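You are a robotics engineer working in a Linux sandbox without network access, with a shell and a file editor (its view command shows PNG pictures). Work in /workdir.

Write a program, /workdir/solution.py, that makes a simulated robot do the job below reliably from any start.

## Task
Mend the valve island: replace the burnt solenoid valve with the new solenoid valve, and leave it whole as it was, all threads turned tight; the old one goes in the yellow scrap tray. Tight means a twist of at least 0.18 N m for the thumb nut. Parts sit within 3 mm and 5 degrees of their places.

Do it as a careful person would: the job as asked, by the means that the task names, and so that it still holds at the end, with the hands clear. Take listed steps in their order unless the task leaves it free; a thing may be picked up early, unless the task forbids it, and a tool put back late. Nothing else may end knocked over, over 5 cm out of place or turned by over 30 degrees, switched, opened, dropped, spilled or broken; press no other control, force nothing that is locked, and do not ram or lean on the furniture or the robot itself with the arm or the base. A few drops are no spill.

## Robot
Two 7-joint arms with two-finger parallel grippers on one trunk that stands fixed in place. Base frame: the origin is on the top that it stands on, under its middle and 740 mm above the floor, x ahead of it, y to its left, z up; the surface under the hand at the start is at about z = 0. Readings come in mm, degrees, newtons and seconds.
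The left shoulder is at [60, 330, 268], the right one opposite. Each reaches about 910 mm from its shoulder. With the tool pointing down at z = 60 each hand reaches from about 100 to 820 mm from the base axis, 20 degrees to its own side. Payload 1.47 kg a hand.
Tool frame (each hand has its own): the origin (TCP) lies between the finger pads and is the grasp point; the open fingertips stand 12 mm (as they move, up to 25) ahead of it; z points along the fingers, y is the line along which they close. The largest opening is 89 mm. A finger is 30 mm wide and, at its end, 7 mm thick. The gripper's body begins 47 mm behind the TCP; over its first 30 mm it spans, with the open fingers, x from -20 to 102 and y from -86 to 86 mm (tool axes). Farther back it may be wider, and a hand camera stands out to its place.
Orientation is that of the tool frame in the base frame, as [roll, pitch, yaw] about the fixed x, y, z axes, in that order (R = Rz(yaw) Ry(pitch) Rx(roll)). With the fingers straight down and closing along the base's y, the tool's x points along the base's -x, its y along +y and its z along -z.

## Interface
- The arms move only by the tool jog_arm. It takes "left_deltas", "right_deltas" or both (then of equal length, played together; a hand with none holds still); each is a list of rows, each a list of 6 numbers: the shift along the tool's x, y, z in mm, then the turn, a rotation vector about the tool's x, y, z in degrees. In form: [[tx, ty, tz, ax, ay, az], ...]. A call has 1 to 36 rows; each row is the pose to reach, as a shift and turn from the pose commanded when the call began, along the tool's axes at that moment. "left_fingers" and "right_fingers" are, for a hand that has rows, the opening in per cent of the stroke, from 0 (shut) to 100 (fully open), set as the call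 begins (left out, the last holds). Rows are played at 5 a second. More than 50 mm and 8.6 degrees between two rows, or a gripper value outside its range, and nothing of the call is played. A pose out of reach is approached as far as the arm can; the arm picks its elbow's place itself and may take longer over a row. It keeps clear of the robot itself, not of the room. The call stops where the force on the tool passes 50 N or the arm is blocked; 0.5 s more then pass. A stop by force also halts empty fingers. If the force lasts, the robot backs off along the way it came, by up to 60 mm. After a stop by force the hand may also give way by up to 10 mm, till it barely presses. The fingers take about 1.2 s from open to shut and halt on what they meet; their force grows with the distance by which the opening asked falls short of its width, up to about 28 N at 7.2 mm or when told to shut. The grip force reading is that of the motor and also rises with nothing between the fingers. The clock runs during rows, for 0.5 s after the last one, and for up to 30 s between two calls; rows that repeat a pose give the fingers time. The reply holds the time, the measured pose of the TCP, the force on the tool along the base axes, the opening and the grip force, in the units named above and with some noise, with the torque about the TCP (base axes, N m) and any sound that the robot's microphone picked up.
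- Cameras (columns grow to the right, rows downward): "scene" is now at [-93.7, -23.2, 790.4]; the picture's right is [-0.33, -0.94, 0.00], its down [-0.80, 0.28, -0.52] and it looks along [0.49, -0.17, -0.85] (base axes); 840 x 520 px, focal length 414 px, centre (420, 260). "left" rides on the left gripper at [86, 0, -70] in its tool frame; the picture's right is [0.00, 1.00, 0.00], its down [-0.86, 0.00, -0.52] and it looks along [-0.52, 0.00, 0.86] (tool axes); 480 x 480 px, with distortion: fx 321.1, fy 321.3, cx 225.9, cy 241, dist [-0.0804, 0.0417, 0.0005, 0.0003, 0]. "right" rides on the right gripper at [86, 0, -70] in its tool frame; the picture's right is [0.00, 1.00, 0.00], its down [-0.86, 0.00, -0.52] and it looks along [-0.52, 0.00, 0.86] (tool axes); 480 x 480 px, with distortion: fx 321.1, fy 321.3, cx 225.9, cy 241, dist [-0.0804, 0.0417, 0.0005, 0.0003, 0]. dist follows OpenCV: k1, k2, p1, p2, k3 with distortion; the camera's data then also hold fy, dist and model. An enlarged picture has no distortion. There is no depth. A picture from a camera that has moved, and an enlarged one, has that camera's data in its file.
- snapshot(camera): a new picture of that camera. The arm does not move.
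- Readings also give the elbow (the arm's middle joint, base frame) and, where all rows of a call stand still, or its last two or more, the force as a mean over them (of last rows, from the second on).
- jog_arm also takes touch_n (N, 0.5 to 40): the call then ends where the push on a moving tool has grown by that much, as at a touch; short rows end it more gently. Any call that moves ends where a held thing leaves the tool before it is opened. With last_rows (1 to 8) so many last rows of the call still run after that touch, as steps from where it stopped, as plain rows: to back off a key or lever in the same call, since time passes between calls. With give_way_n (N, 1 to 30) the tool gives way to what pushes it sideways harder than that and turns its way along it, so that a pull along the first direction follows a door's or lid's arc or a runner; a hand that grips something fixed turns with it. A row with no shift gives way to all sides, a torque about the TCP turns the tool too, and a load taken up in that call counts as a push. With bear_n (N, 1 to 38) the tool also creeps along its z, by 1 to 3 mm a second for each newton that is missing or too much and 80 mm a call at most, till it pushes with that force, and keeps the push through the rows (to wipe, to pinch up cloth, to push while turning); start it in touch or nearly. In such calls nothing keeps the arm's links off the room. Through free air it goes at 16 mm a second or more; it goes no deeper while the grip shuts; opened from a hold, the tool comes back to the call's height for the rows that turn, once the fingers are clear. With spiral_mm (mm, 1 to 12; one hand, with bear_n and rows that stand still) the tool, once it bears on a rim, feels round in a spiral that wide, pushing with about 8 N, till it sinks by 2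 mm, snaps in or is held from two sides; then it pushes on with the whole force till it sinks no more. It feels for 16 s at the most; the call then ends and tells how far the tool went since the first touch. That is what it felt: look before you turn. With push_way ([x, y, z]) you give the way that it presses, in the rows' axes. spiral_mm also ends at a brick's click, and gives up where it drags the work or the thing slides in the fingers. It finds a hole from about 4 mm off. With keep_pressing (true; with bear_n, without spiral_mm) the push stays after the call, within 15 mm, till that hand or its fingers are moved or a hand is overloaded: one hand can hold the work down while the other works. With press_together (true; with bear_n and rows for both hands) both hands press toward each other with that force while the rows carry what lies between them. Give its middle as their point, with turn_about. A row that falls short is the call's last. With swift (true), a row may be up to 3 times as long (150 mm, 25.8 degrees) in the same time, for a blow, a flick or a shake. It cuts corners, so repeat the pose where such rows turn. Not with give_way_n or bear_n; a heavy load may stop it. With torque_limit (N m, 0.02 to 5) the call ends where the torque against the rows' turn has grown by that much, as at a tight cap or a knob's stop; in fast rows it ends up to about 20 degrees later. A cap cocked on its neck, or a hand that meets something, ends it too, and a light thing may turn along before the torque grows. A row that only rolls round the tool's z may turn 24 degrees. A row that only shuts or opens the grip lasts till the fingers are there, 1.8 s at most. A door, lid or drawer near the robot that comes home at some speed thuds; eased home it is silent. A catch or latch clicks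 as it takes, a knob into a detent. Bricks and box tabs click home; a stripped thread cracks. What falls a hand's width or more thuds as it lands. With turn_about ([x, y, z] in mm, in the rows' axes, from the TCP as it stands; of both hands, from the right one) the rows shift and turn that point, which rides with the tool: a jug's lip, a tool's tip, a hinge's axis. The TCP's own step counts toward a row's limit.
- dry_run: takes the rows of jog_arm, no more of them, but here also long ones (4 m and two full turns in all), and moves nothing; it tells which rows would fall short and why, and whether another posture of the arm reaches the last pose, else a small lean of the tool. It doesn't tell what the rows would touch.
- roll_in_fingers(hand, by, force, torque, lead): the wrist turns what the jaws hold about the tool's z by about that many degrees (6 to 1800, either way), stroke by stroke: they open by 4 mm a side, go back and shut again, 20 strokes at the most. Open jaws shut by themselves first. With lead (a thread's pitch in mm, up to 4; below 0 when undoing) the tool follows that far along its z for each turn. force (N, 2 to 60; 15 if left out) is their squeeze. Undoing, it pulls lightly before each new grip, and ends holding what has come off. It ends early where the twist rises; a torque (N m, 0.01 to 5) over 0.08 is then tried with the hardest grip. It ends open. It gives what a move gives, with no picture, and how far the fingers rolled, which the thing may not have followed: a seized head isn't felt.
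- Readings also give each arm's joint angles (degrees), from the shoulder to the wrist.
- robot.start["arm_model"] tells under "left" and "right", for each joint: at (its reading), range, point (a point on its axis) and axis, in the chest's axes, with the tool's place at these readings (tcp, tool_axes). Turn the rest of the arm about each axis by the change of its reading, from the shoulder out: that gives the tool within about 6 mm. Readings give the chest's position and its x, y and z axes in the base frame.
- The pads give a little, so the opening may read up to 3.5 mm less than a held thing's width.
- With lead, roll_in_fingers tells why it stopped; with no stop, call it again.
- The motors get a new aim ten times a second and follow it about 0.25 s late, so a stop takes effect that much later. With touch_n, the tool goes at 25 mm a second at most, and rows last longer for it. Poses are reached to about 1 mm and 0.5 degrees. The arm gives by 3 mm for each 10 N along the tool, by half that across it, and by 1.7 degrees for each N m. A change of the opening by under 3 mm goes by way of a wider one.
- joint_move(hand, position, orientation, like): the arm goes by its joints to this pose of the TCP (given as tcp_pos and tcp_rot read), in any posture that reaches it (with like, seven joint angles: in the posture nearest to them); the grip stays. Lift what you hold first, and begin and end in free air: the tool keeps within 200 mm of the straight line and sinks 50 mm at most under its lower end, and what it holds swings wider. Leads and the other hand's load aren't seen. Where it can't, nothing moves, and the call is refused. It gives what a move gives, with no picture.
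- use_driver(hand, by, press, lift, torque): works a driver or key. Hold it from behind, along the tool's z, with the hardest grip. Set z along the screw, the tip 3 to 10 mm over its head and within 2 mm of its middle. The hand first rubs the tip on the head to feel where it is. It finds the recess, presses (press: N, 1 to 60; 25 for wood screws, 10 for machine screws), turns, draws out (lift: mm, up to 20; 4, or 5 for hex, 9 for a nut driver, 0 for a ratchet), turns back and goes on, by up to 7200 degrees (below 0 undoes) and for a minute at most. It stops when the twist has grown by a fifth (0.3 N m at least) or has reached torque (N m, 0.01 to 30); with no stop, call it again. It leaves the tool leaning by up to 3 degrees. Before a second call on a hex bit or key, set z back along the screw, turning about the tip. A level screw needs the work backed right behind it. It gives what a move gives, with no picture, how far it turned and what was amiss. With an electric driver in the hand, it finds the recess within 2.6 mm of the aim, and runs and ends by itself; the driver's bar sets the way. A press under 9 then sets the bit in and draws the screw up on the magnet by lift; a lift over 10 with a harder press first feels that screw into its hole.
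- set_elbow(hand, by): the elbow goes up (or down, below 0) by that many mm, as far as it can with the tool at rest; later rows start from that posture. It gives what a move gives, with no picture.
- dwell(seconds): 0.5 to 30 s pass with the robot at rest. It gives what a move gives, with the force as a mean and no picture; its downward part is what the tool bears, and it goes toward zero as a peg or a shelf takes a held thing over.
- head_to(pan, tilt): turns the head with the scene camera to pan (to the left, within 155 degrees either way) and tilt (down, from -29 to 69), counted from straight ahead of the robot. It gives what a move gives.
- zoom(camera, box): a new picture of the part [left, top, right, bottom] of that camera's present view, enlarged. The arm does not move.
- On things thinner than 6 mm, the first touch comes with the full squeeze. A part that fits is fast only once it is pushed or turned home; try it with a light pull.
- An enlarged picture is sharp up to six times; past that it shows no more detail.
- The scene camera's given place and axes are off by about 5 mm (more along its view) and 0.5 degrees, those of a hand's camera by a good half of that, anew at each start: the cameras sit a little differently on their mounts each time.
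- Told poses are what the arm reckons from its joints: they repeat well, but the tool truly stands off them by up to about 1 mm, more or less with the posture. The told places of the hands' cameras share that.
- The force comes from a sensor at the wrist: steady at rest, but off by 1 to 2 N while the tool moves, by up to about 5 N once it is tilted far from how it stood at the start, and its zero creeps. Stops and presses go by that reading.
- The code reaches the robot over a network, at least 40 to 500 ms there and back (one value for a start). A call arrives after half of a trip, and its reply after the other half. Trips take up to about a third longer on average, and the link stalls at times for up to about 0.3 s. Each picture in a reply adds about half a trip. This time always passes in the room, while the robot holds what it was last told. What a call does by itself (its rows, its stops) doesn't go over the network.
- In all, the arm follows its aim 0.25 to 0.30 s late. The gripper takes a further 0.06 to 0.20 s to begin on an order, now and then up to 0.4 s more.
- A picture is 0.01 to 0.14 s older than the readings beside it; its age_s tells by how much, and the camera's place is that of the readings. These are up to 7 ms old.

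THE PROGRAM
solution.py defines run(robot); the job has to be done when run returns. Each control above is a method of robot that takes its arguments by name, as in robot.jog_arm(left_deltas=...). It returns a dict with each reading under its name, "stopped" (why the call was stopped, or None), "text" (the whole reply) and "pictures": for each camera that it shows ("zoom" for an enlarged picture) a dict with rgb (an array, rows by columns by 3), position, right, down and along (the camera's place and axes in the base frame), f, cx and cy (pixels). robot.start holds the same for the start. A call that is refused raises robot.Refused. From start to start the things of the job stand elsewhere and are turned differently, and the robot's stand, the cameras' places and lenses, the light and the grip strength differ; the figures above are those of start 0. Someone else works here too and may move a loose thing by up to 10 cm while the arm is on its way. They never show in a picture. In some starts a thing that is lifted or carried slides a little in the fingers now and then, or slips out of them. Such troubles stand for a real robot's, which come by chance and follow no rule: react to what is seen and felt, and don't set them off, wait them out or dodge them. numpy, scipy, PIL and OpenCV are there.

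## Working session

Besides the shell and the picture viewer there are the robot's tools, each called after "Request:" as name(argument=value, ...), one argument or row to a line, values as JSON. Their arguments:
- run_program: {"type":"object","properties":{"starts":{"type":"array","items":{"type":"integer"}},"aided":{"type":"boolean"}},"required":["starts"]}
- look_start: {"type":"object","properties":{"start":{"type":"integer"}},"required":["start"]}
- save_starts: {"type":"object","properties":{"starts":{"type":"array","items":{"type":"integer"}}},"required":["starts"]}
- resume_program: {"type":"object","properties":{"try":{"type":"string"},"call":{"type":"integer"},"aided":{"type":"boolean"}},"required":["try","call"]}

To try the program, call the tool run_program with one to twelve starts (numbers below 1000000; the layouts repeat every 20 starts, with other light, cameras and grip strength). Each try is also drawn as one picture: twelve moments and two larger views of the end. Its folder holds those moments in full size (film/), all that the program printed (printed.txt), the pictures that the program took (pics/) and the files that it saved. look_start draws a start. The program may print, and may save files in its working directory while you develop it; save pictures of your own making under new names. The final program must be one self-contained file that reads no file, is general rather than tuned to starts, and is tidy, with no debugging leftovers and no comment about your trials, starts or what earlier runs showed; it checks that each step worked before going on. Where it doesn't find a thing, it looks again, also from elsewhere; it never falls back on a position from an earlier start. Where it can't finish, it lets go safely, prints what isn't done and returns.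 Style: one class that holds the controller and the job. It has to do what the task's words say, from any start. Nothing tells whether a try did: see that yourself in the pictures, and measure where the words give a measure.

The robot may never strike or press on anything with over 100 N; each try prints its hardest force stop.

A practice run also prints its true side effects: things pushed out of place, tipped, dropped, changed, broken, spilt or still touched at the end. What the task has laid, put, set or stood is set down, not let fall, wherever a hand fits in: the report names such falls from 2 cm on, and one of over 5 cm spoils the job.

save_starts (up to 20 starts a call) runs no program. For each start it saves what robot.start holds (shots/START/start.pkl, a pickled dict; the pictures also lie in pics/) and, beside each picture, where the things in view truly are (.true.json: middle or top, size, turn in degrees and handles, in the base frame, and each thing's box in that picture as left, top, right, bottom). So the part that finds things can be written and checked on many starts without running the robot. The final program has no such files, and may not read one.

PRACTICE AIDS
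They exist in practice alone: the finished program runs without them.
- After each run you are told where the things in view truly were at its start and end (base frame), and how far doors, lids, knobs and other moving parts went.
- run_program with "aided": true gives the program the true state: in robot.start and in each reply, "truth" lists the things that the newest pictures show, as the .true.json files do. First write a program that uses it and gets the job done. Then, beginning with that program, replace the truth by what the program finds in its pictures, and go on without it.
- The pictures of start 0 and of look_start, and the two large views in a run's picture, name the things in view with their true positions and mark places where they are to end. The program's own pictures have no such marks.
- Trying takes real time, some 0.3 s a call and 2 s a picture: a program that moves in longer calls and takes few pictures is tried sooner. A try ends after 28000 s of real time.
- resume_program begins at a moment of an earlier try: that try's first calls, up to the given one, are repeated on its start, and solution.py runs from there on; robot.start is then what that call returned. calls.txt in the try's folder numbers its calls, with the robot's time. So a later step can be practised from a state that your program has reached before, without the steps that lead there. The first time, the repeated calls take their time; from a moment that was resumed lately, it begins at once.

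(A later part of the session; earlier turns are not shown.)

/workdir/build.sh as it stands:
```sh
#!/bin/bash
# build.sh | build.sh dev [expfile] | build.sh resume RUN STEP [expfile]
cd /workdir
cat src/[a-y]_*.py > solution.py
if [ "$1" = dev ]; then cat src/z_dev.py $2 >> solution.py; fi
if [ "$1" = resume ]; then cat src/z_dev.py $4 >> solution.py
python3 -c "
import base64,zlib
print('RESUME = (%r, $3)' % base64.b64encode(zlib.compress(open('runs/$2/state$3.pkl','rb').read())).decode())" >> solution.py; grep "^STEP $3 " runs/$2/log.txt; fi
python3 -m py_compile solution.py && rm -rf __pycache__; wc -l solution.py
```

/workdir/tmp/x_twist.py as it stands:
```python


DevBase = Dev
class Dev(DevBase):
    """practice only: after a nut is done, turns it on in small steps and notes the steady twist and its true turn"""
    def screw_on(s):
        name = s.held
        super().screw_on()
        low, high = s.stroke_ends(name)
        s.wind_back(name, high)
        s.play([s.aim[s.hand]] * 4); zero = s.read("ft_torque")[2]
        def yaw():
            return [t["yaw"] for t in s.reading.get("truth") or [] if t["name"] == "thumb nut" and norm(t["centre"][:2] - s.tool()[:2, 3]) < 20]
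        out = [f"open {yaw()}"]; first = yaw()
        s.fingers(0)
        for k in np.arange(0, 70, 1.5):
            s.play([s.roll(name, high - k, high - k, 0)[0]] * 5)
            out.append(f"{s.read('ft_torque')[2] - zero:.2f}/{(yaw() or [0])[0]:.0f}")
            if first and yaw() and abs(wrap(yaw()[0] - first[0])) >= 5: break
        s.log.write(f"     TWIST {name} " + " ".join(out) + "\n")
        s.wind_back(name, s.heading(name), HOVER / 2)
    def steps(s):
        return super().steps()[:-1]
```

Request:
run_program(
  starts=[317,300,174,312,307],
  aided=true,
)

```text
start 317: the program ran to its end; ended at 640 s after 311 calls; force stops 0; side effects: none; picture: runs/041_start317/film.png
truly, at the start (base frame, mm): clamp bar middle [345.0, -108.0, 69.0], turned -45.0 degrees; solenoid valve middle [308.0, -54.0, 50.0], turned -45.0 degrees; solenoid valve middle [331.0, -76.0, 50.0], turned -45.0 degrees; solenoid valve middle [354.0, -99.0, 50.0], turned -45.0 degrees; new solenoid valve middle [230.0, 38.0, 25.0], turned -61.0 degrees; solenoid valve middle [399.0, -144.0, 50.0], turned -45.0 degrees; thumb nut middle [266.0, -28.0, 72.0], turned -45.0 degrees; thumb nut middle [424.0, -187.0, 72.0], turned -45.0 degrees; contact bridge middle [366.0, -87.0, 78.0], turned -45.0 degrees; burnt solenoid valve middle [376.0, -122.0, 50.0], turned -45.0 degrees; yellow scrap tray top [573.0, -304.0, 4.0], turned -45.0 degrees; leaflet middle [560.0, 57.0, 133.0], turned -40.0 degrees; scrap tray middle [573.0, -304.0, 15.0], turned -45.0 degrees; valve holder middle [170.0, 99.0, 8.0], turned -45.0 degrees
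truly, at the end (base frame, mm): clamp bar middle [345.0, -107.0, 69.0], turned -45.0 degrees; solenoid valve middle [308.0, -54.0, 50.0], turned -45.0 degrees; solenoid valve middle [331.0, -76.0, 50.0], turned -45.0 degrees; solenoid valve middle [354.0, -99.0, 50.0], turned -45.0 degrees; new solenoid valve middle [376.0, -122.0, 50.0], turned -45.0 degrees; solenoid valve middle [399.0, -144.0, 50.0], turned -45.0 degrees; thumb nut middle [266.0, -28.0, 72.0], turned -62.0 degrees; thumb nut middle [424.0, -187.0, 72.0], turned -65.0 degrees; contact bridge middle [282.0, -170.0, 14.0], turned -45.0 degrees; burnt solenoid valve middle [573.0, -304.0, 29.0], turned 135.0 degrees; yellow scrap tray top [573.0, -304.0, 4.0], turned -45.0 degrees; scrap tray middle [573.0, -304.0, 15.0], turned -45.0 degrees; leaflet middle [560.0, 57.0, 133.0], turned -40.0 degrees; valve holder middle [170.0, 99.0, 8.0], turned -45.0 degrees

start 300: the program ran to its end; ended at 625 s after 309 calls; force stops 0; side effects: none; picture: runs/041_start300/film.png
truly, at the start (base frame, mm): clamp bar middle [310.0, -143.0, 69.0], turned -45.0 degrees; solenoid valve middle [273.0, -89.0, 50.0], turned -45.0 degrees; solenoid valve middle [296.0, -112.0, 50.0], turned -45.0 degrees; solenoid valve middle [318.0, -134.0, 50.0], turned -45.0 degrees; new solenoid valve middle [271.0, 51.0, 25.0], turned -10.0 degrees; solenoid valve middle [363.0, -180.0, 50.0], turned -45.0 degrees; thumb nut middle [231.0, -64.0, 72.0], turned -45.0 degrees; thumb nut middle [389.0, -222.0, 72.0], turned -45.0 degrees; contact bridge middle [330.0, -122.0, 78.0], turned -45.0 degrees; burnt solenoid valve middle [341.0, -157.0, 50.0], turned -45.0 degrees; yellow scrap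 tray top [537.0, -340.0, 4.0], turned -45.0 degrees; leaflet middle [485.0, 79.0, 133.0], turned -44.0 degrees; scrap tray middle [537.0, -340.0, 15.0], turned -45.0 degrees; valve holder middle [134.0, 64.0, 8.0], turned -45.0 degrees
truly, at the end (base frame, mm): clamp bar middle [310.0, -142.0, 69.0], turned -45.0 degrees; solenoid valve middle [273.0, -89.0, 50.0], turned -45.0 degrees; solenoid valve middle [296.0, -112.0, 50.0], turned -45.0 degrees; solenoid valve middle [318.0, -134.0, 50.0], turned -45.0 degrees; new solenoid valve middle [341.0, -157.0, 50.0], turned -45.0 degrees; solenoid valve middle [363.0, -180.0, 50.0], turned -45.0 degrees; thumb nut middle [231.0, -64.0, 72.0], turned -57.0 degrees; thumb nut middle [389.0, -222.0, 72.0], turned -19.0 degrees; contact bridge middle [295.0, -256.0, 14.0], turned -45.0 degrees; burnt solenoid valve middle [537.0, -339.0, 29.0], turned 135.0 degrees; yellow scrap tray top [537.0, -340.0, 4.0], turned -45.0 degrees; scrap tray middle [537.0, -340.0, 15.0], turned -45.0 degrees; leaflet middle [485.0, 79.0, 133.0], turned -44.0 degrees; valve holder middle [134.0, 64.0, 8.0], turned -45.0 degrees

start 174: the program ran to its end; ended at 667 s after 325 calls; force stops 0; side effects: none; picture: runs/041_start174/film.png
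truly, at the start (base frame, mm): clamp bar middle [345.0, -178.0, 69.0], turned -45.0 degrees; solenoid valve middle [308.0, -125.0, 50.0], turned -45.0 degrees; solenoid valve middle [331.0, -147.0, 50.0], turned -45.0 degrees; solenoid valve middle [354.0, -170.0, 50.0], turned -45.0 degrees; new solenoid valve middle [309.0, 20.0, 25.0], turned -27.0 degrees; solenoid valve middle [399.0, -215.0, 50.0], turned -45.0 degrees; thumb nut middle [266.0, -99.0, 72.0], turned -45.0 degrees; thumb nut middle [424.0, -257.0, 72.0], turned -45.0 degrees; contact bridge middle [366.0, -158.0, 78.0], turned -45.0 degrees; burnt solenoid valve middle [376.0, -192.0, 50.0], turned -45.0 degrees; yellow scrap tray top [573.0, -375.0, 4.0], turned -45.0 degrees; leaflet middle [574.0, -28.0, 133.0], turned -48.0 degrees; scrap tray middle [573.0, -375.0, 15.0], turned -45.0 degrees; valve holder middle [170.0, 28.0, 8.0], turned -45.0 degrees
truly, at the end (base frame, mm): clamp bar middle [345.0, -177.0, 69.0], turned -45.0 degrees; solenoid valve middle [308.0, -125.0, 50.0], turned -45.0 degrees; solenoid valve middle [331.0, -147.0, 50.0], turned -45.0 degrees; solenoid valve middle [354.0, -170.0, 50.0], turned -45.0 degrees; new solenoid valve middle [376.0, -192.0, 50.0], turned -45.0 degrees; solenoid valve middle [399.0, -215.0, 50.0], turned -45.0 degrees; thumb nut middle [266.0, -99.0, 72.0], turned -60.0 degrees; thumb nut middle [424.0, -257.0, 72.0], turned 32.0 degrees; contact bridge middle [289.0, -248.0, 14.0], turned -45.0 degrees; burnt solenoid valve middle [573.0, -374.0, 29.0], turned 135.0 degrees; yellow scrap tray top [573.0, -375.0, 4.0], turned -45.0 degrees; scrap tray middle [573.0, -375.0, 15.0], turned -45.0 degrees; leaflet middle [574.0,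 -28.0, 133.0], turned -48.0 degrees; valve holder middle [170.0, 28.0, 8.0], turned -45.0 degrees

start 312: the program ran to its end; ended at 273 s after 127 calls; force stops 0; side effects: none; picture: runs/041_start312/film.png
truly, at the start (base frame, mm): clamp bar middle [317.0, 150.0, 69.0], turned -135.0 degrees; solenoid valve middle [371.0, 187.0, 50.0], turned -135.0 degrees; solenoid valve middle [348.0, 164.0, 50.0], turned -135.0 degrees; solenoid valve middle [325.0, 141.0, 50.0], turned -135.0 degrees; new solenoid valve middle [421.0, 329.0, 25.0], turned -49.0 degrees; solenoid valve middle [280.0, 96.0, 50.0], turned -135.0 degrees; thumb nut middle [396.0, 229.0, 72.0], turned -135.0 degrees; thumb nut middle [238.0, 71.0, 72.0], turned -135.0 degrees; contact bridge middle [337.0, 129.0, 78.0], turned -135.0 degrees; burnt solenoid valve middle [303.0, 119.0, 50.0], turned -135.0 degrees; yellow scrap tray top [120.0, -78.0, 4.0], turned -135.0 degrees; leaflet middle [564.0, 69.0, 133.0], turned -123.0 degrees; valve holder middle [523.0, 325.0, 8.0], turned -135.0 degrees; scrap tray middle [120.0, -78.0, 15.0], turned -135.0 degrees
truly, at the end (base frame, mm): clamp bar middle [317.0, 150.0, 69.0], turned -135.0 degrees; solenoid valve middle [371.0, 187.0, 50.0], turned -135.0 degrees; solenoid valve middle [348.0, 164.0, 50.0], turned -135.0 degrees; solenoid valve middle [325.0, 141.0, 50.0], turned -135.0 degrees; new solenoid valve middle [421.0, 329.0, 25.0], turned -49.0 degrees; solenoid valve middle [280.0, 96.0, 50.0], turned -135.0 degrees; thumb nut middle [479.0, 272.0, 8.0], turned -158.0 degrees; thumb nut middle [191.0, 8.0, 8.0], turned 23.0 degrees; contact bridge middle [308.0, 327.0, 14.0], turned -135.0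 degrees; burnt solenoid valve middle [303.0, 119.0, 50.0], turned -135.0 degrees; yellow scrap tray top [120.0, -78.0, 4.0], turned -135.0 degrees; leaflet middle [564.0, 69.0, 133.0], turned -123.0 degrees; valve holder middle [523.0, 325.0, 8.0], turned -135.0 degrees; scrap tray middle [120.0, -78.0, 15.0], turned -135.0 degrees
Stopped: the bar cannot be gripped in its seat. Not done: take the clamp bar off; find the burnt valve; put the burnt valve in the tray; plug the new valve in; lay the clamp bar on; tighten the nut at A; tighten the nut at E.

start 307: the program ran to its end; ended at 671 s after 312 calls; force stops 0; side effects: none; picture: runs/041_start307/film.png
truly, at the start (base frame, mm): clamp bar middle [368.0, -220.0, 69.0], turned -90.0 degrees; solenoid valve middle [380.0, -156.0, 50.0], turned -90.0 degrees; solenoid valve middle [380.0, -188.0, 50.0], turned -90.0 degrees; solenoid valve middle [380.0, -220.0, 50.0], turned -90.0 degrees; new solenoid valve middle [277.0, -83.0, 25.0], turned -32.0 degrees; solenoid valve middle [380.0, -284.0, 50.0], turned -90.0 degrees; thumb nut middle [368.0, -108.0, 72.0], turned -90.0 degrees; thumb nut middle [368.0, -332.0, 72.0], turned -90.0 degrees; contact bridge middle [397.0, -220.0, 78.0], turned -90.0 degrees; burnt solenoid valve middle [380.0, -252.0, 50.0], turned -90.0 degrees; yellow scrap tray top [390.0, -520.0, 4.0], turned -90.0 degrees; leaflet middle [629.0, -117.0, 133.0], turned -98.0 degrees; valve holder middle [390.0, 50.0, 8.0], turned -90.0 degrees; scrap tray middle [390.0, -520.0, 15.0], turned -90.0 degrees
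truly, at the end (base frame, mm): clamp bar middle [368.0, -220.0, 69.0], turned -90.0 degrees; solenoid valve middle [380.0, -156.0, 50.0], turned -90.0 degrees; solenoid valve middle [380.0, -188.0, 50.0], turned -90.0 degrees; solenoid valve middle [380.0, -220.0, 50.0], turned -90.0 degrees; new solenoid valve middle [380.0, -252.0, 50.0], turned -90.0 degrees; solenoid valve middle [380.0, -284.0, 50.0], turned -90.0 degrees; thumb nut middle [368.0, -108.0, 72.0], turned 7.0 degrees; thumb nut middle [368.0, -332.0, 72.0], turned -108.0 degrees; contact bridge middle [488.0, -9.0, 14.0], turned -90.0 degrees; burnt solenoid valve middle [390.0, -521.0, 29.0], turned -90.0 degrees; yellow scrap tray top [390.0, -520.0, 4.0], turned -90.0 degrees; scrap tray middle [390.0, -520.0, 15.0], turned -90.0 degrees; leaflet middle [629.0, -117.0, 133.0], turned -98.0 degrees; valve holder middle [390.0, 50.0, 8.0], turned -90.0 degrees
```

```bash
cd /workdir && ./build.sh && cmp solution.py tmp/final_037.py && echo "final restored"; grep -h "TWIST" runs/041_*/log.txt | cut -c1-420
```

```text
1470 solution.py
final restored
     TWIST nut at A open [-55.0] 0.17/-55 0.26/-55 0.24/-55 0.30/-56 0.26/-56 0.26/-57 0.25/-57 0.16/-57 0.25/-58 0.18/-58 0.20/-58 0.20/-58 0.14/-58 0.17/-59 0.17/-59 0.13/-59 0.13/-59 0.13/-59 0.08/-59 0.08/-59 0.01/-59 -0.01/-59 0.00/-59 -0.06/-59 -0.05/-59 -0.07/-59 0.03/-59 0.06/-59 0.20/-59 0.28/-59 0.24/-60
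     TWIST nut at E open [37.0] 0.01/37 0.17/37 0.12/37 0.10/37 0.14/37 0.01/37 0.07/37 0.04/37 0.00/37 0.04/37 0.00/37 -0.08/37 -0.04/37 -0.13/37 -0.06/37 0.03/37 0.17/37 0.18/36 0.18/36 0.25/35 0.19/35 0.31/34 0.26/34 0.29/33 0.30/33 0.25/32
     TWIST nut at A open [-52.0] 0.13/-52 0.26/-52 0.27/-53 0.17/-54 0.22/-54 0.33/-55 0.29/-55 0.20/-56 0.23/-56 0.29/-57
     TWIST nut at E open [-14.0] 0.03/-14 0.16/-14 0.22/-15 0.15/-15 0.14/-15 0.17/-16 0.10/-16 0.13/-16 0.19/-16 0.10/-16 0.11/-16 0.11/-16 0.11/-16 0.06/-16 0.02/-16 0.00/-16 0.03/-16 -0.04/-16 -0.04/-16 -0.14/-16 -0.04/-16 0.05/-16 0.19/-16 0.26/-17 0.24/-17 0.20/-18 0.20/-18 0.27/-19
     TWIST nut at A open [12.0] -0.19/12 -0.02/12 0.11/12 0.17/12 0.31/11 0.30/10 0.29/9 0.24/9 0.29/8 0.29/8 0.33/7
     TWIST nut at E open [-103.0] -0.06/-103 0.13/-103 0.23/-104 0.18/-104 0.22/-104 0.20/-105 0.19/-105 0.24/-105 0.12/-106 0.17/-106 0.19/-106 0.19/-106 0.13/-106 0.15/-106 0.05/-107 0.16/-107 0.13/-107 -0.02/-107 0.06/-107 0.07/-107 -0.04/-107 0.01/-107 -0.06/-107 -0.03/-107 -0.10/-106 -0.11/-106 0.10/-106 0.13/-106 0.22/-107 0.23/-107 0.34/-108
     TWIST nut at A open [-57.0] -0.05/-57 0.11/-57 0.19/-57 0.22/-58 0.22/-59 0.36/-60 0.27/-60 0.28/-61 0.28/-61 0.23/-62
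     TWIST nut at E open [-60.0] 0.06/-60 0.20/-60 0.23/-60 0.14/-61 0.12/-61 0.14/-61 0.19/-61 0.11/-61 0.07/-61 0.14/-62 0.03/-62 0.08/-62 0.10/-62 -0.01/-62 0.05/-62 0.02/-62 -0.04/-62 -0.05/-62 -0.09/-62 -0.10/-61 0.00/-61 0.16/-62 0.20/-62 0.19/-62 0.21/-63 0.25/-63 0.30/-64 0.28/-64 0.31/-65
```

```bash
cd /workdir && grep -E "mount \[" runs/041_start312/log.txt; awk '/STEP 4/,0' runs/041_start312/log.txt | cut -c1-220; echo; echo "--- same step in an earlier good try of this layout"; awk '/STEP 4/,/STEP 5/' runs/036_start152/log.txt | cut -c1-200 | head -9
```

```text
     mount [ 83.33  -0.28 -69.26 -24.56 -24.45  87.53] island [ 316.85  149.88    0.     -0.     -0.   -134.99] True
STEP 4 after call 113
#114 t252 pull_out/grip_seated/travel/reach/swing l  [  0.4   0.5 146.1] h180.0 t0.1 F[-0.2  0.2 -0.3] Tz0.0 op37.2 
#115 t253 pull_out/grip_seated/close_on/move l {'fingers': 21.78} [  0.5   0.6 146. ] h180.0 t0.1 F[-0.3  0.3 -0.1] Tz0.0 op19.1 
#116 t256 pull_out/grip_seated/close_on/feel l {'touch_n': 6} [-0.4  0.4 91.9] h179.9 t0.1 F[ 0.1 -0.   0.6] Tz0.0 op18.7 STOP12 force 
#117 t258 pull_out/grip_seated/close_on/move l  [ -1.    0.  145.8] h180.0 t0.1 F[-0.1  0.4 -0.1] Tz0.01 op19.1 
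#118 t259 pull_out/grip_seated/travel/reach/swing l  [  0.   -0.5 145.6] h179.9 t0.0 F[-0.1  0.3 -0.2] Tz0.0 op19.1 
#119 t260 pull_out/grip_seated/close_on/move l {'fingers': 21.78} [ -0.   -0.4 145.6] h179.9 t0.1 F[-0.2  0.2 -0.3] Tz0.0 op19.1 
#120 t263 pull_out/grip_seated/close_on/feel l {'touch_n': 6} [-0.3  0.3 92. ] h179.9 t0.1 F[-0.1  0.1  0. ] Tz0.01 op18.7 STOP12 force 
#121 t264 pull_out/grip_seated/close_on/move l  [ -0.5   0.1 145.6] h180.0 t0.1 F[-0.1  0.2 -0.2] Tz0.01 op19.1 
#122 t265 pull_out/grip_seated/travel/reach/swing l  [ -0.4   0.2 145.5] h180.0 t0.1 F[-0.1  0.1 -0.1] Tz0.01 op19.1 
#123 t266 pull_out/grip_seated/close_on/move l {'fingers': 21.78} [ -0.5   0.2 145.5] h180.0 t0.1 F[-0.1  0.1  0. ] Tz0.01 op19.1 
#124 t269 pull_out/grip_seated/close_on/feel l {'touch_n': 6} [-0.1  0.7 91.9] h179.9 t0.1 F[ 0.1 -0.3  0.4] Tz0.01 op18.7 STOP12 force 
#125 t271 pull_out/grip_seated/close_on/move l  [ -0.7   0.4 145.7] h180.0 t0.1 F[-0.1  0.1 -0.2] Tz0.0 op19.1 
FAILED RuntimeError('the bar cannot be gripped in its seat') go:1575 <lambda>:1448 carry:1277 pull_out:1302 grip_seated:1297
#126 t272 let_go/fingers l {'fingers': 30.78} [ -0.6   0.4 145.7] h180.0 t0.1 F[-0.2 -0.1 -0.2] Tz0.01 op27.3 
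#127 t273 let_go l  [ -0.6   0.4 220.7] h180.0 t0.2 F[-0.1  0.1 -0.2] Tz0.01 op27.3 

--- same step in an earlier good try of this layout
STEP 4 after call 114
#115 t236 pull_out/grip_seated/travel/reach/move l  [190.3  -9.4  94.8] h0.2 t0.1 F[ 0.1 -0.4 -0.4] Tz-0.02 op37.2 
#116 t239 pull_out/grip_seated/travel/reach/swing l  [  0.2  -0.1 146. ] h-179.8 t0.1 F[-0.2  0.2 -0.2] Tz-0.01 op37.2 
#117 t240 pull_out/grip_seated/close_on/move l {'fingers': 21.78} [  0.2  -0.1 146. ] h-179.8 t0.1 F[-0.1  0.1 -0.4] Tz-0.01 op19.2 
#118 t244 pull_out/grip_seated/close_on/feel l {'touch_n': 6} [ 0.1  0.5 91.6] h-179.9 t0.1 F[-0.2 -1.1  2.4] Tz-0.01 op18.8 
#119 t245 pull_out/grip_seated/close_on/fingers l {'fingers': 0} [ 0.1  0.8 91.5] h-179.9 t0.2 F[ 0.1 -0.1  2.7] Tz-0.02 op12.0 
#120 pull_out/grip_seated/close_on/note_held/look left [0, 0, 480, 480]
     pose bar 0.63 d[-0.8 -0.   0.5  0.   0.4 -0. ] at [-0.8  0.9 58.5] x[ 1.    0.   -0.01] z[ 0.01 -0.    1.  ] err[-1.   0.9  0.5] truetilt0
#121 t247 pull_out/feel l {'touch_n': 35} [ -0.4  -0.1 123.1] h-179.8 t0.1 F[-0.4 -0.4 -2.4] Tz-0.01 op12.0 held[-1. -0. -0.] tilt0 
```

```bash
cd /workdir && cat src/a_head.py
```

```text
"""Mend the valve island: swap the burnt solenoid valve for the new one.

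Lengths are in mm, angles in degrees, and poses are 4 x 4 matrices in the base frame.
The island's frame lies on the table under the middle of the clamp bar, with x from
valve A to valve E and y toward the contact bridge. A part's frame lies under its foot.
"""
import heapq
import itertools

import cv2
import numpy as np
from scipy.optimize import least_squares
from scipy.spatial.transform import Rotation

inv = np.linalg.inv
norm = np.linalg.norm


def frame(x=0.0, y=0.0, z=0.0, rx=0.0, ry=0.0, rz=0.0):
    """The pose made of a shift and a rotation vector."""
    pose = np.eye(4)
    pose[:3, :3] = cv2.Rodrigues(np.radians([rx, ry, rz], dtype=float))[0]
    pose[:3, 3] = x, y, z
    return pose


def unframe(pose):
    return np.r_[pose[:3, 3], Rotation.from_matrix(pose[:3, :3]).as_rotvec(degrees=True)]


def apply(pose, points):
    return np.asarray(points, float) @ pose[:3, :3].T + pose[:3, 3]


def raised(pose, by):
    return frame(z=by) @ pose


def backed(tool, by):
    """A tool's pose drawn upward in the plane of its fingers."""
    way = [0, 0, 1] - tool[:3, 1] * tool[2, 1]
    return frame(*by * way / norm(way)) @ tool


def tilt(pose):
    return np.degrees(np.arccos(np.clip(pose[2, 2], -1, 1)))


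def wrap(angle):
    return (angle + 180.0) % 360.0 - 180.0


def bearing(vector):
    return np.degrees(np.arctan2(vector[1], vector[0]))


def block(low, high, bevel=0.0):
    """The corners of a box with bevelled edges."""
    low, high = np.array(low, float), np.array(high, float)
    signs = np.array(list(itertools.product((-1, 1), repeat=3)))
    halves = [(high - low) / 2 - bevel * (1 - axis) for axis in np.eye(3)]
    return np.unique(np.vstack([(low + high) / 2 + signs * half for half in halves]), axis=0)


def drum(x, y, *rings):
    """The points of upright circles, each given as (radius, height)."""
    turn = np.linspace(0, 2 * np.pi, 24, endpoint=False)
    return np.vstack([np.c_[x + r * np.cos(turn), y + r * np.sin(turn), 0 * turn + z] for r, z in rings])


def moved(shape, pose):
    return [(hue, apply(pose, points), solid) for hue, points, solid in shape]


def corners(shape):
    return np.vstack([points for _, points, _ in shape])


def landed(shape, pose):
    """A shape's pose let down onto the table."""
    return raised(pose, -apply(pose, corners(shape))[:, 2].min())


def beads(start, end, radius, count=5):
    """A row of spheres, each as (x, y, z, radius)."""
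    return np.c_[np.linspace(start, end, count), np.full(count, radius)]


def lowest(pose, spheres):
    return (apply(pose, spheres[:, :3])[:, 2] - spheres[:, 3]).min()


def tip_reach(opening):
    """How far the fingertips stand ahead of the TCP."""
    return np.interp(opening, (0, 20, 40, 62, 89), (24.6, 25.2, 24.0, 20.4, 12.4))


def gripper(opening):
    """Spheres that cover a hand and its camera, in the tool's frame."""
    half, tip = opening / 2, tip_reach(opening)
    finger = np.array([(15, half, tip, 0), (15, half + 7, tip, 0), (10, half + 3, tip - 5, 5), (7, half + 6, tip - 22, 9)])
    knuckles = [(0, half + 16, tip - 42, 13), (0, half + 14, -35, 16), (0, half + 22, -62, 22)]
    side = np.vstack([finger, finger * [-1, 1, 1, 1], knuckles, (78, 22, -72, 26)])
    return np.vstack([side, side * [1, -1, 1, 1], beads((0, 0, -105), (0, 0, -250), 52, 4)])


# A shape is a list of convex marks, its body first: (what sets it off from its surround, its points, is it solid).
YELLOW, RED, BLUE, LIGHT, DARK, ANY = range(6)
SLOTS = {"valve A": -64, "valve B": -32, "valve C": 0, "valve D": 32, "valve E": 64}
NUTS = ("nut at A", "nut at E")
VALVES = ("new valve", "burnt valve")
LONG = ("bridge", "bar")


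def valve_shape(body_hue, coil_hue):
    return [(body_hue, block((-10, -28, 9.5), (10, 28, 33), 1.5), True),
            (coil_hue, block((-10, 6, 33), (10, 28, 49), 1.5), True),
            (LIGHT, block((-5.6, 13, 49.2), (-2.4, 21, 49.2)), False),
            (LIGHT, block((2.4, 13, 49.2), (5.6, 21, 49.2)), False),
            (YELLOW, drum(0, -14, (4, 1), (4, 9), (3, 0)), True),
            (YELLOW, drum(0, 14, (3, 1), (3, 9), (2, 0)), True)]


NUT = [(YELLOW, drum(0, 0, (11.6, 4), (12.6, 5), (12.6, 14), (11.6, 15)), True),
       (DARK, drum(0, 0, (3.2, 15)), False),
       (ANY, drum(0, 0, (7, 0), (7, 4)), True),
       (DARK, drum(0, 0, (3.2, 0)), False)]
SHAPES = {
    "bridge": [(ANY, block((-96, -10, 10), (96, 10, 28), 2), True),
               (YELLOW, drum(-88, 0, (3, 1), (3, 10), (2, 0)), True),
               (YELLOW, drum(88, 0, (2, 1), (2, 10), (1.2, 0)), True)]
              + [(YELLOW, drum(x + 7, 0, (2, 28.2)), False) for x in SLOTS.values()]
              + [(LIGHT, block((x - 10, -6, 28), (x + 2, 6, 28)), False) for x in SLOTS.values()],
    "bar": [(ANY, block((-124, -8, 0), (124, 8, 6), 0.6), True),
            (RED, block((-25, -6, 6), (25, 6, 22), 2.5), True)]
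           + [(DARK, drum(x, 0, (3.5, 5.5)), False) for x in (-112, 112)],
    NUTS[0]: NUT,
    NUTS[1]: NUT,
    "new valve": valve_shape(BLUE, DARK),
    "burnt valve": valve_shape(RED, ANY),
    "tray": [(YELLOW, np.vstack([drum(x, y, (10, 30), (4, 0)) for x in (-58.5, 58.5) for y in (-68.5, 68.5)]), True)],
    "leaflet": [(LIGHT, block((-210, 0, 0), (210, 2, 310)), True)],
}
HOMES = {"bridge": frame(0, 29, 64), "bar": frame(0, 0, 58), NUTS[0]: frame(-112, 0, 64), NUTS[1]: frame(112, 0, 64),
         **{name: frame(x, 12, 25) for name, x in SLOTS.items()}}
SHAPES["island"] = (moved(SHAPES["bridge"], HOMES["bridge"]) + moved(SHAPES["bar"][1:2], HOMES["bar"])
                    + moved(NUT[:2], HOMES[NUTS[0]]) + moved(NUT[:2], HOMES[NUTS[1]]))
SHAPES["valve row"] = [mark for name in SLOTS for mark in moved(valve_shape(ANY, ANY)[:4], HOMES[name])]

# The boxes that a thing fills, each as its lowest and its highest corner.
SOLIDS = {name: np.array([(points.min(0), points.max(0)) for _, points, solid in shape if solid])
          for name, shape in SHAPES.items()}
SOLIDS.update(dict.fromkeys(SLOTS, SOLIDS["new valve"]))
SOLIDS["tray"] = np.array([((-69, -79, 0), (69, 79, 4)), ((-69, -79, 0), (-58, 79, 30)), ((58, -79, 0), (69, 79, 30)),
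                           ((-69, -79, 0), (69, -68, 30)), ((-69, 68, 0), (69, 79, 30))])
SOLIDS["manifold"] = np.array([((-130, -26, 0), (130, 54, 34)), ((-150, -16, 0), (150, 44, 4)), ((-69, 54, 0), (69, 112, 26)),
                               ((-95, 20, 34), (-81, 38, 74)), ((-116, -4, 34), (-108, 4, 78)),
                               ((81, 20, 34), (95, 38, 74)), ((108, -4, 34), (116, 4, 78))])
LEVELS = (0, 34, 60, 74)    # the heights on which a fallen part may come to rest

# For each part: the TCP's height over its foot in the grip, its width between the fingers,
# and how far over its seat it first meets the island.
GRIPS = {"bridge": (38.5, 20, 10), "bar": (33, 12, 20),
         **dict.fromkeys(NUTS, (28, 25, 14)), **dict.fromkeys(VALVES, (39.5, 56, 9))}

# The ways in which each part can lie on the table, upright first.
FACES = [frame(rx=rx, ry=ry) for rx, ry in ((0, 0), (90, 0), (-90, 0), (180, 0), (0, 90), (0, -90))]
RESTS = {name: [landed(SHAPES[name], face) for face in faces]
         for names, faces in ((LONG, FACES[:4]), (NUTS, FACES + [frame(rx=42)]), (VALVES, FACES + [frame(rx=155)]))
         for name in names}


def extent(name):
    """Points over the box that a part fills."""
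    low, high = SOLIDS[name][:, 0].min(0), SOLIDS[name][:, 1].max(0)
    return np.vstack([np.linspace((low[0], y, z), (high[0], y, z), 21)
                      for y in np.linspace(low[1], high[1], 3) for z in (low[2], high[2])])


def least_turned(name, pose, last):
    """The bar is alike from both ends and a nut is round: their x is taken to be as it last was, or level."""
    if name == "bar" and pose[:3, 0] @ last[:3, 0] < 0:
        return pose @ frame(rz=180)
    if name in NUTS:
        way = np.cross(pose[:3, 2], (0, 0, 1)) if abs(pose[2, 2]) < 0.9 else last[:3, 0]
        return pose @ frame(rz=bearing(way @ pose[:3, :3]))
    return pose


def lookalikes(name, pose):
    """The poses in which the bridge's row of lamps looks much as it does in this one."""
    steps = ((-32, 0), (32, 0), (-18, 180), (14, 180), (46, 180)) if name == "bridge" else ()
    return [pose @ frame(x, rz=turn) for x, turn in steps]


HANDS = ("left", "right")
OTHER = {"left": "right", "right": "left"}
DOWN = frame(rx=180)    # the tool pointing down, with its camera toward x
PADS = frame(z=18)      # the middle of a grip in the tool's frame
WRIST_TURN = 140        # how far the last joint is turned either way
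HOVER = 55              # how far over a grip the hand stands to look
TRAY_FLOOR = 4
TURNING_HEIGHT = 33     # of the TCP over a nut's seat while it turns the nut
PITCH = 1.0             # of the nuts' thread
THREAD = 5.7            # how far a nut rises before it is off its thread
TIGHT, FIRM = 0.25, 0.42    # the twists (N m) that a nut has to withstand, and that it is given at most
DOUBT = 5               # how far a hand's camera may sit from its told place
LIKELY = 0.45           # the share of a thing's outline that a picture has to show


class ValveIslandMender:
    """The controller and the job.

    A step that cannot be done raises RuntimeError. A part that gets away, and has to be looked for
    and taken anew, raises InterruptedError.
    """

    def __init__(self, robot):
        self.robot = robot
        self.reading = dict(robot.start)
        self.aim = {hand: self.tool(hand) for hand in HANDS}        # the commanded poses
        self.lenses, self.mount = {}, {}        # each camera's whole view, and its pose on what carries it
        for camera, picture in robot.start["pictures"].items():
            self.note_camera(camera, picture)
        self.hand = self.worker = HANDS[0]      # the hand now in use, and the one that works on the island
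        self.island = np.eye(4)
        self.lies = {}                          # the pose of each thing that is not in the hand
        self.homes = {}                         # the pose of each part in its seat
        self.held, self.width = None, 0.0
        self.grip = self.seems = np.eye(4)      # the held part's pose in the tool's frame, and how a picture showed it
        self.cells, self.bare = None, None      # a grid over the table, and where it was seen to be empty
```

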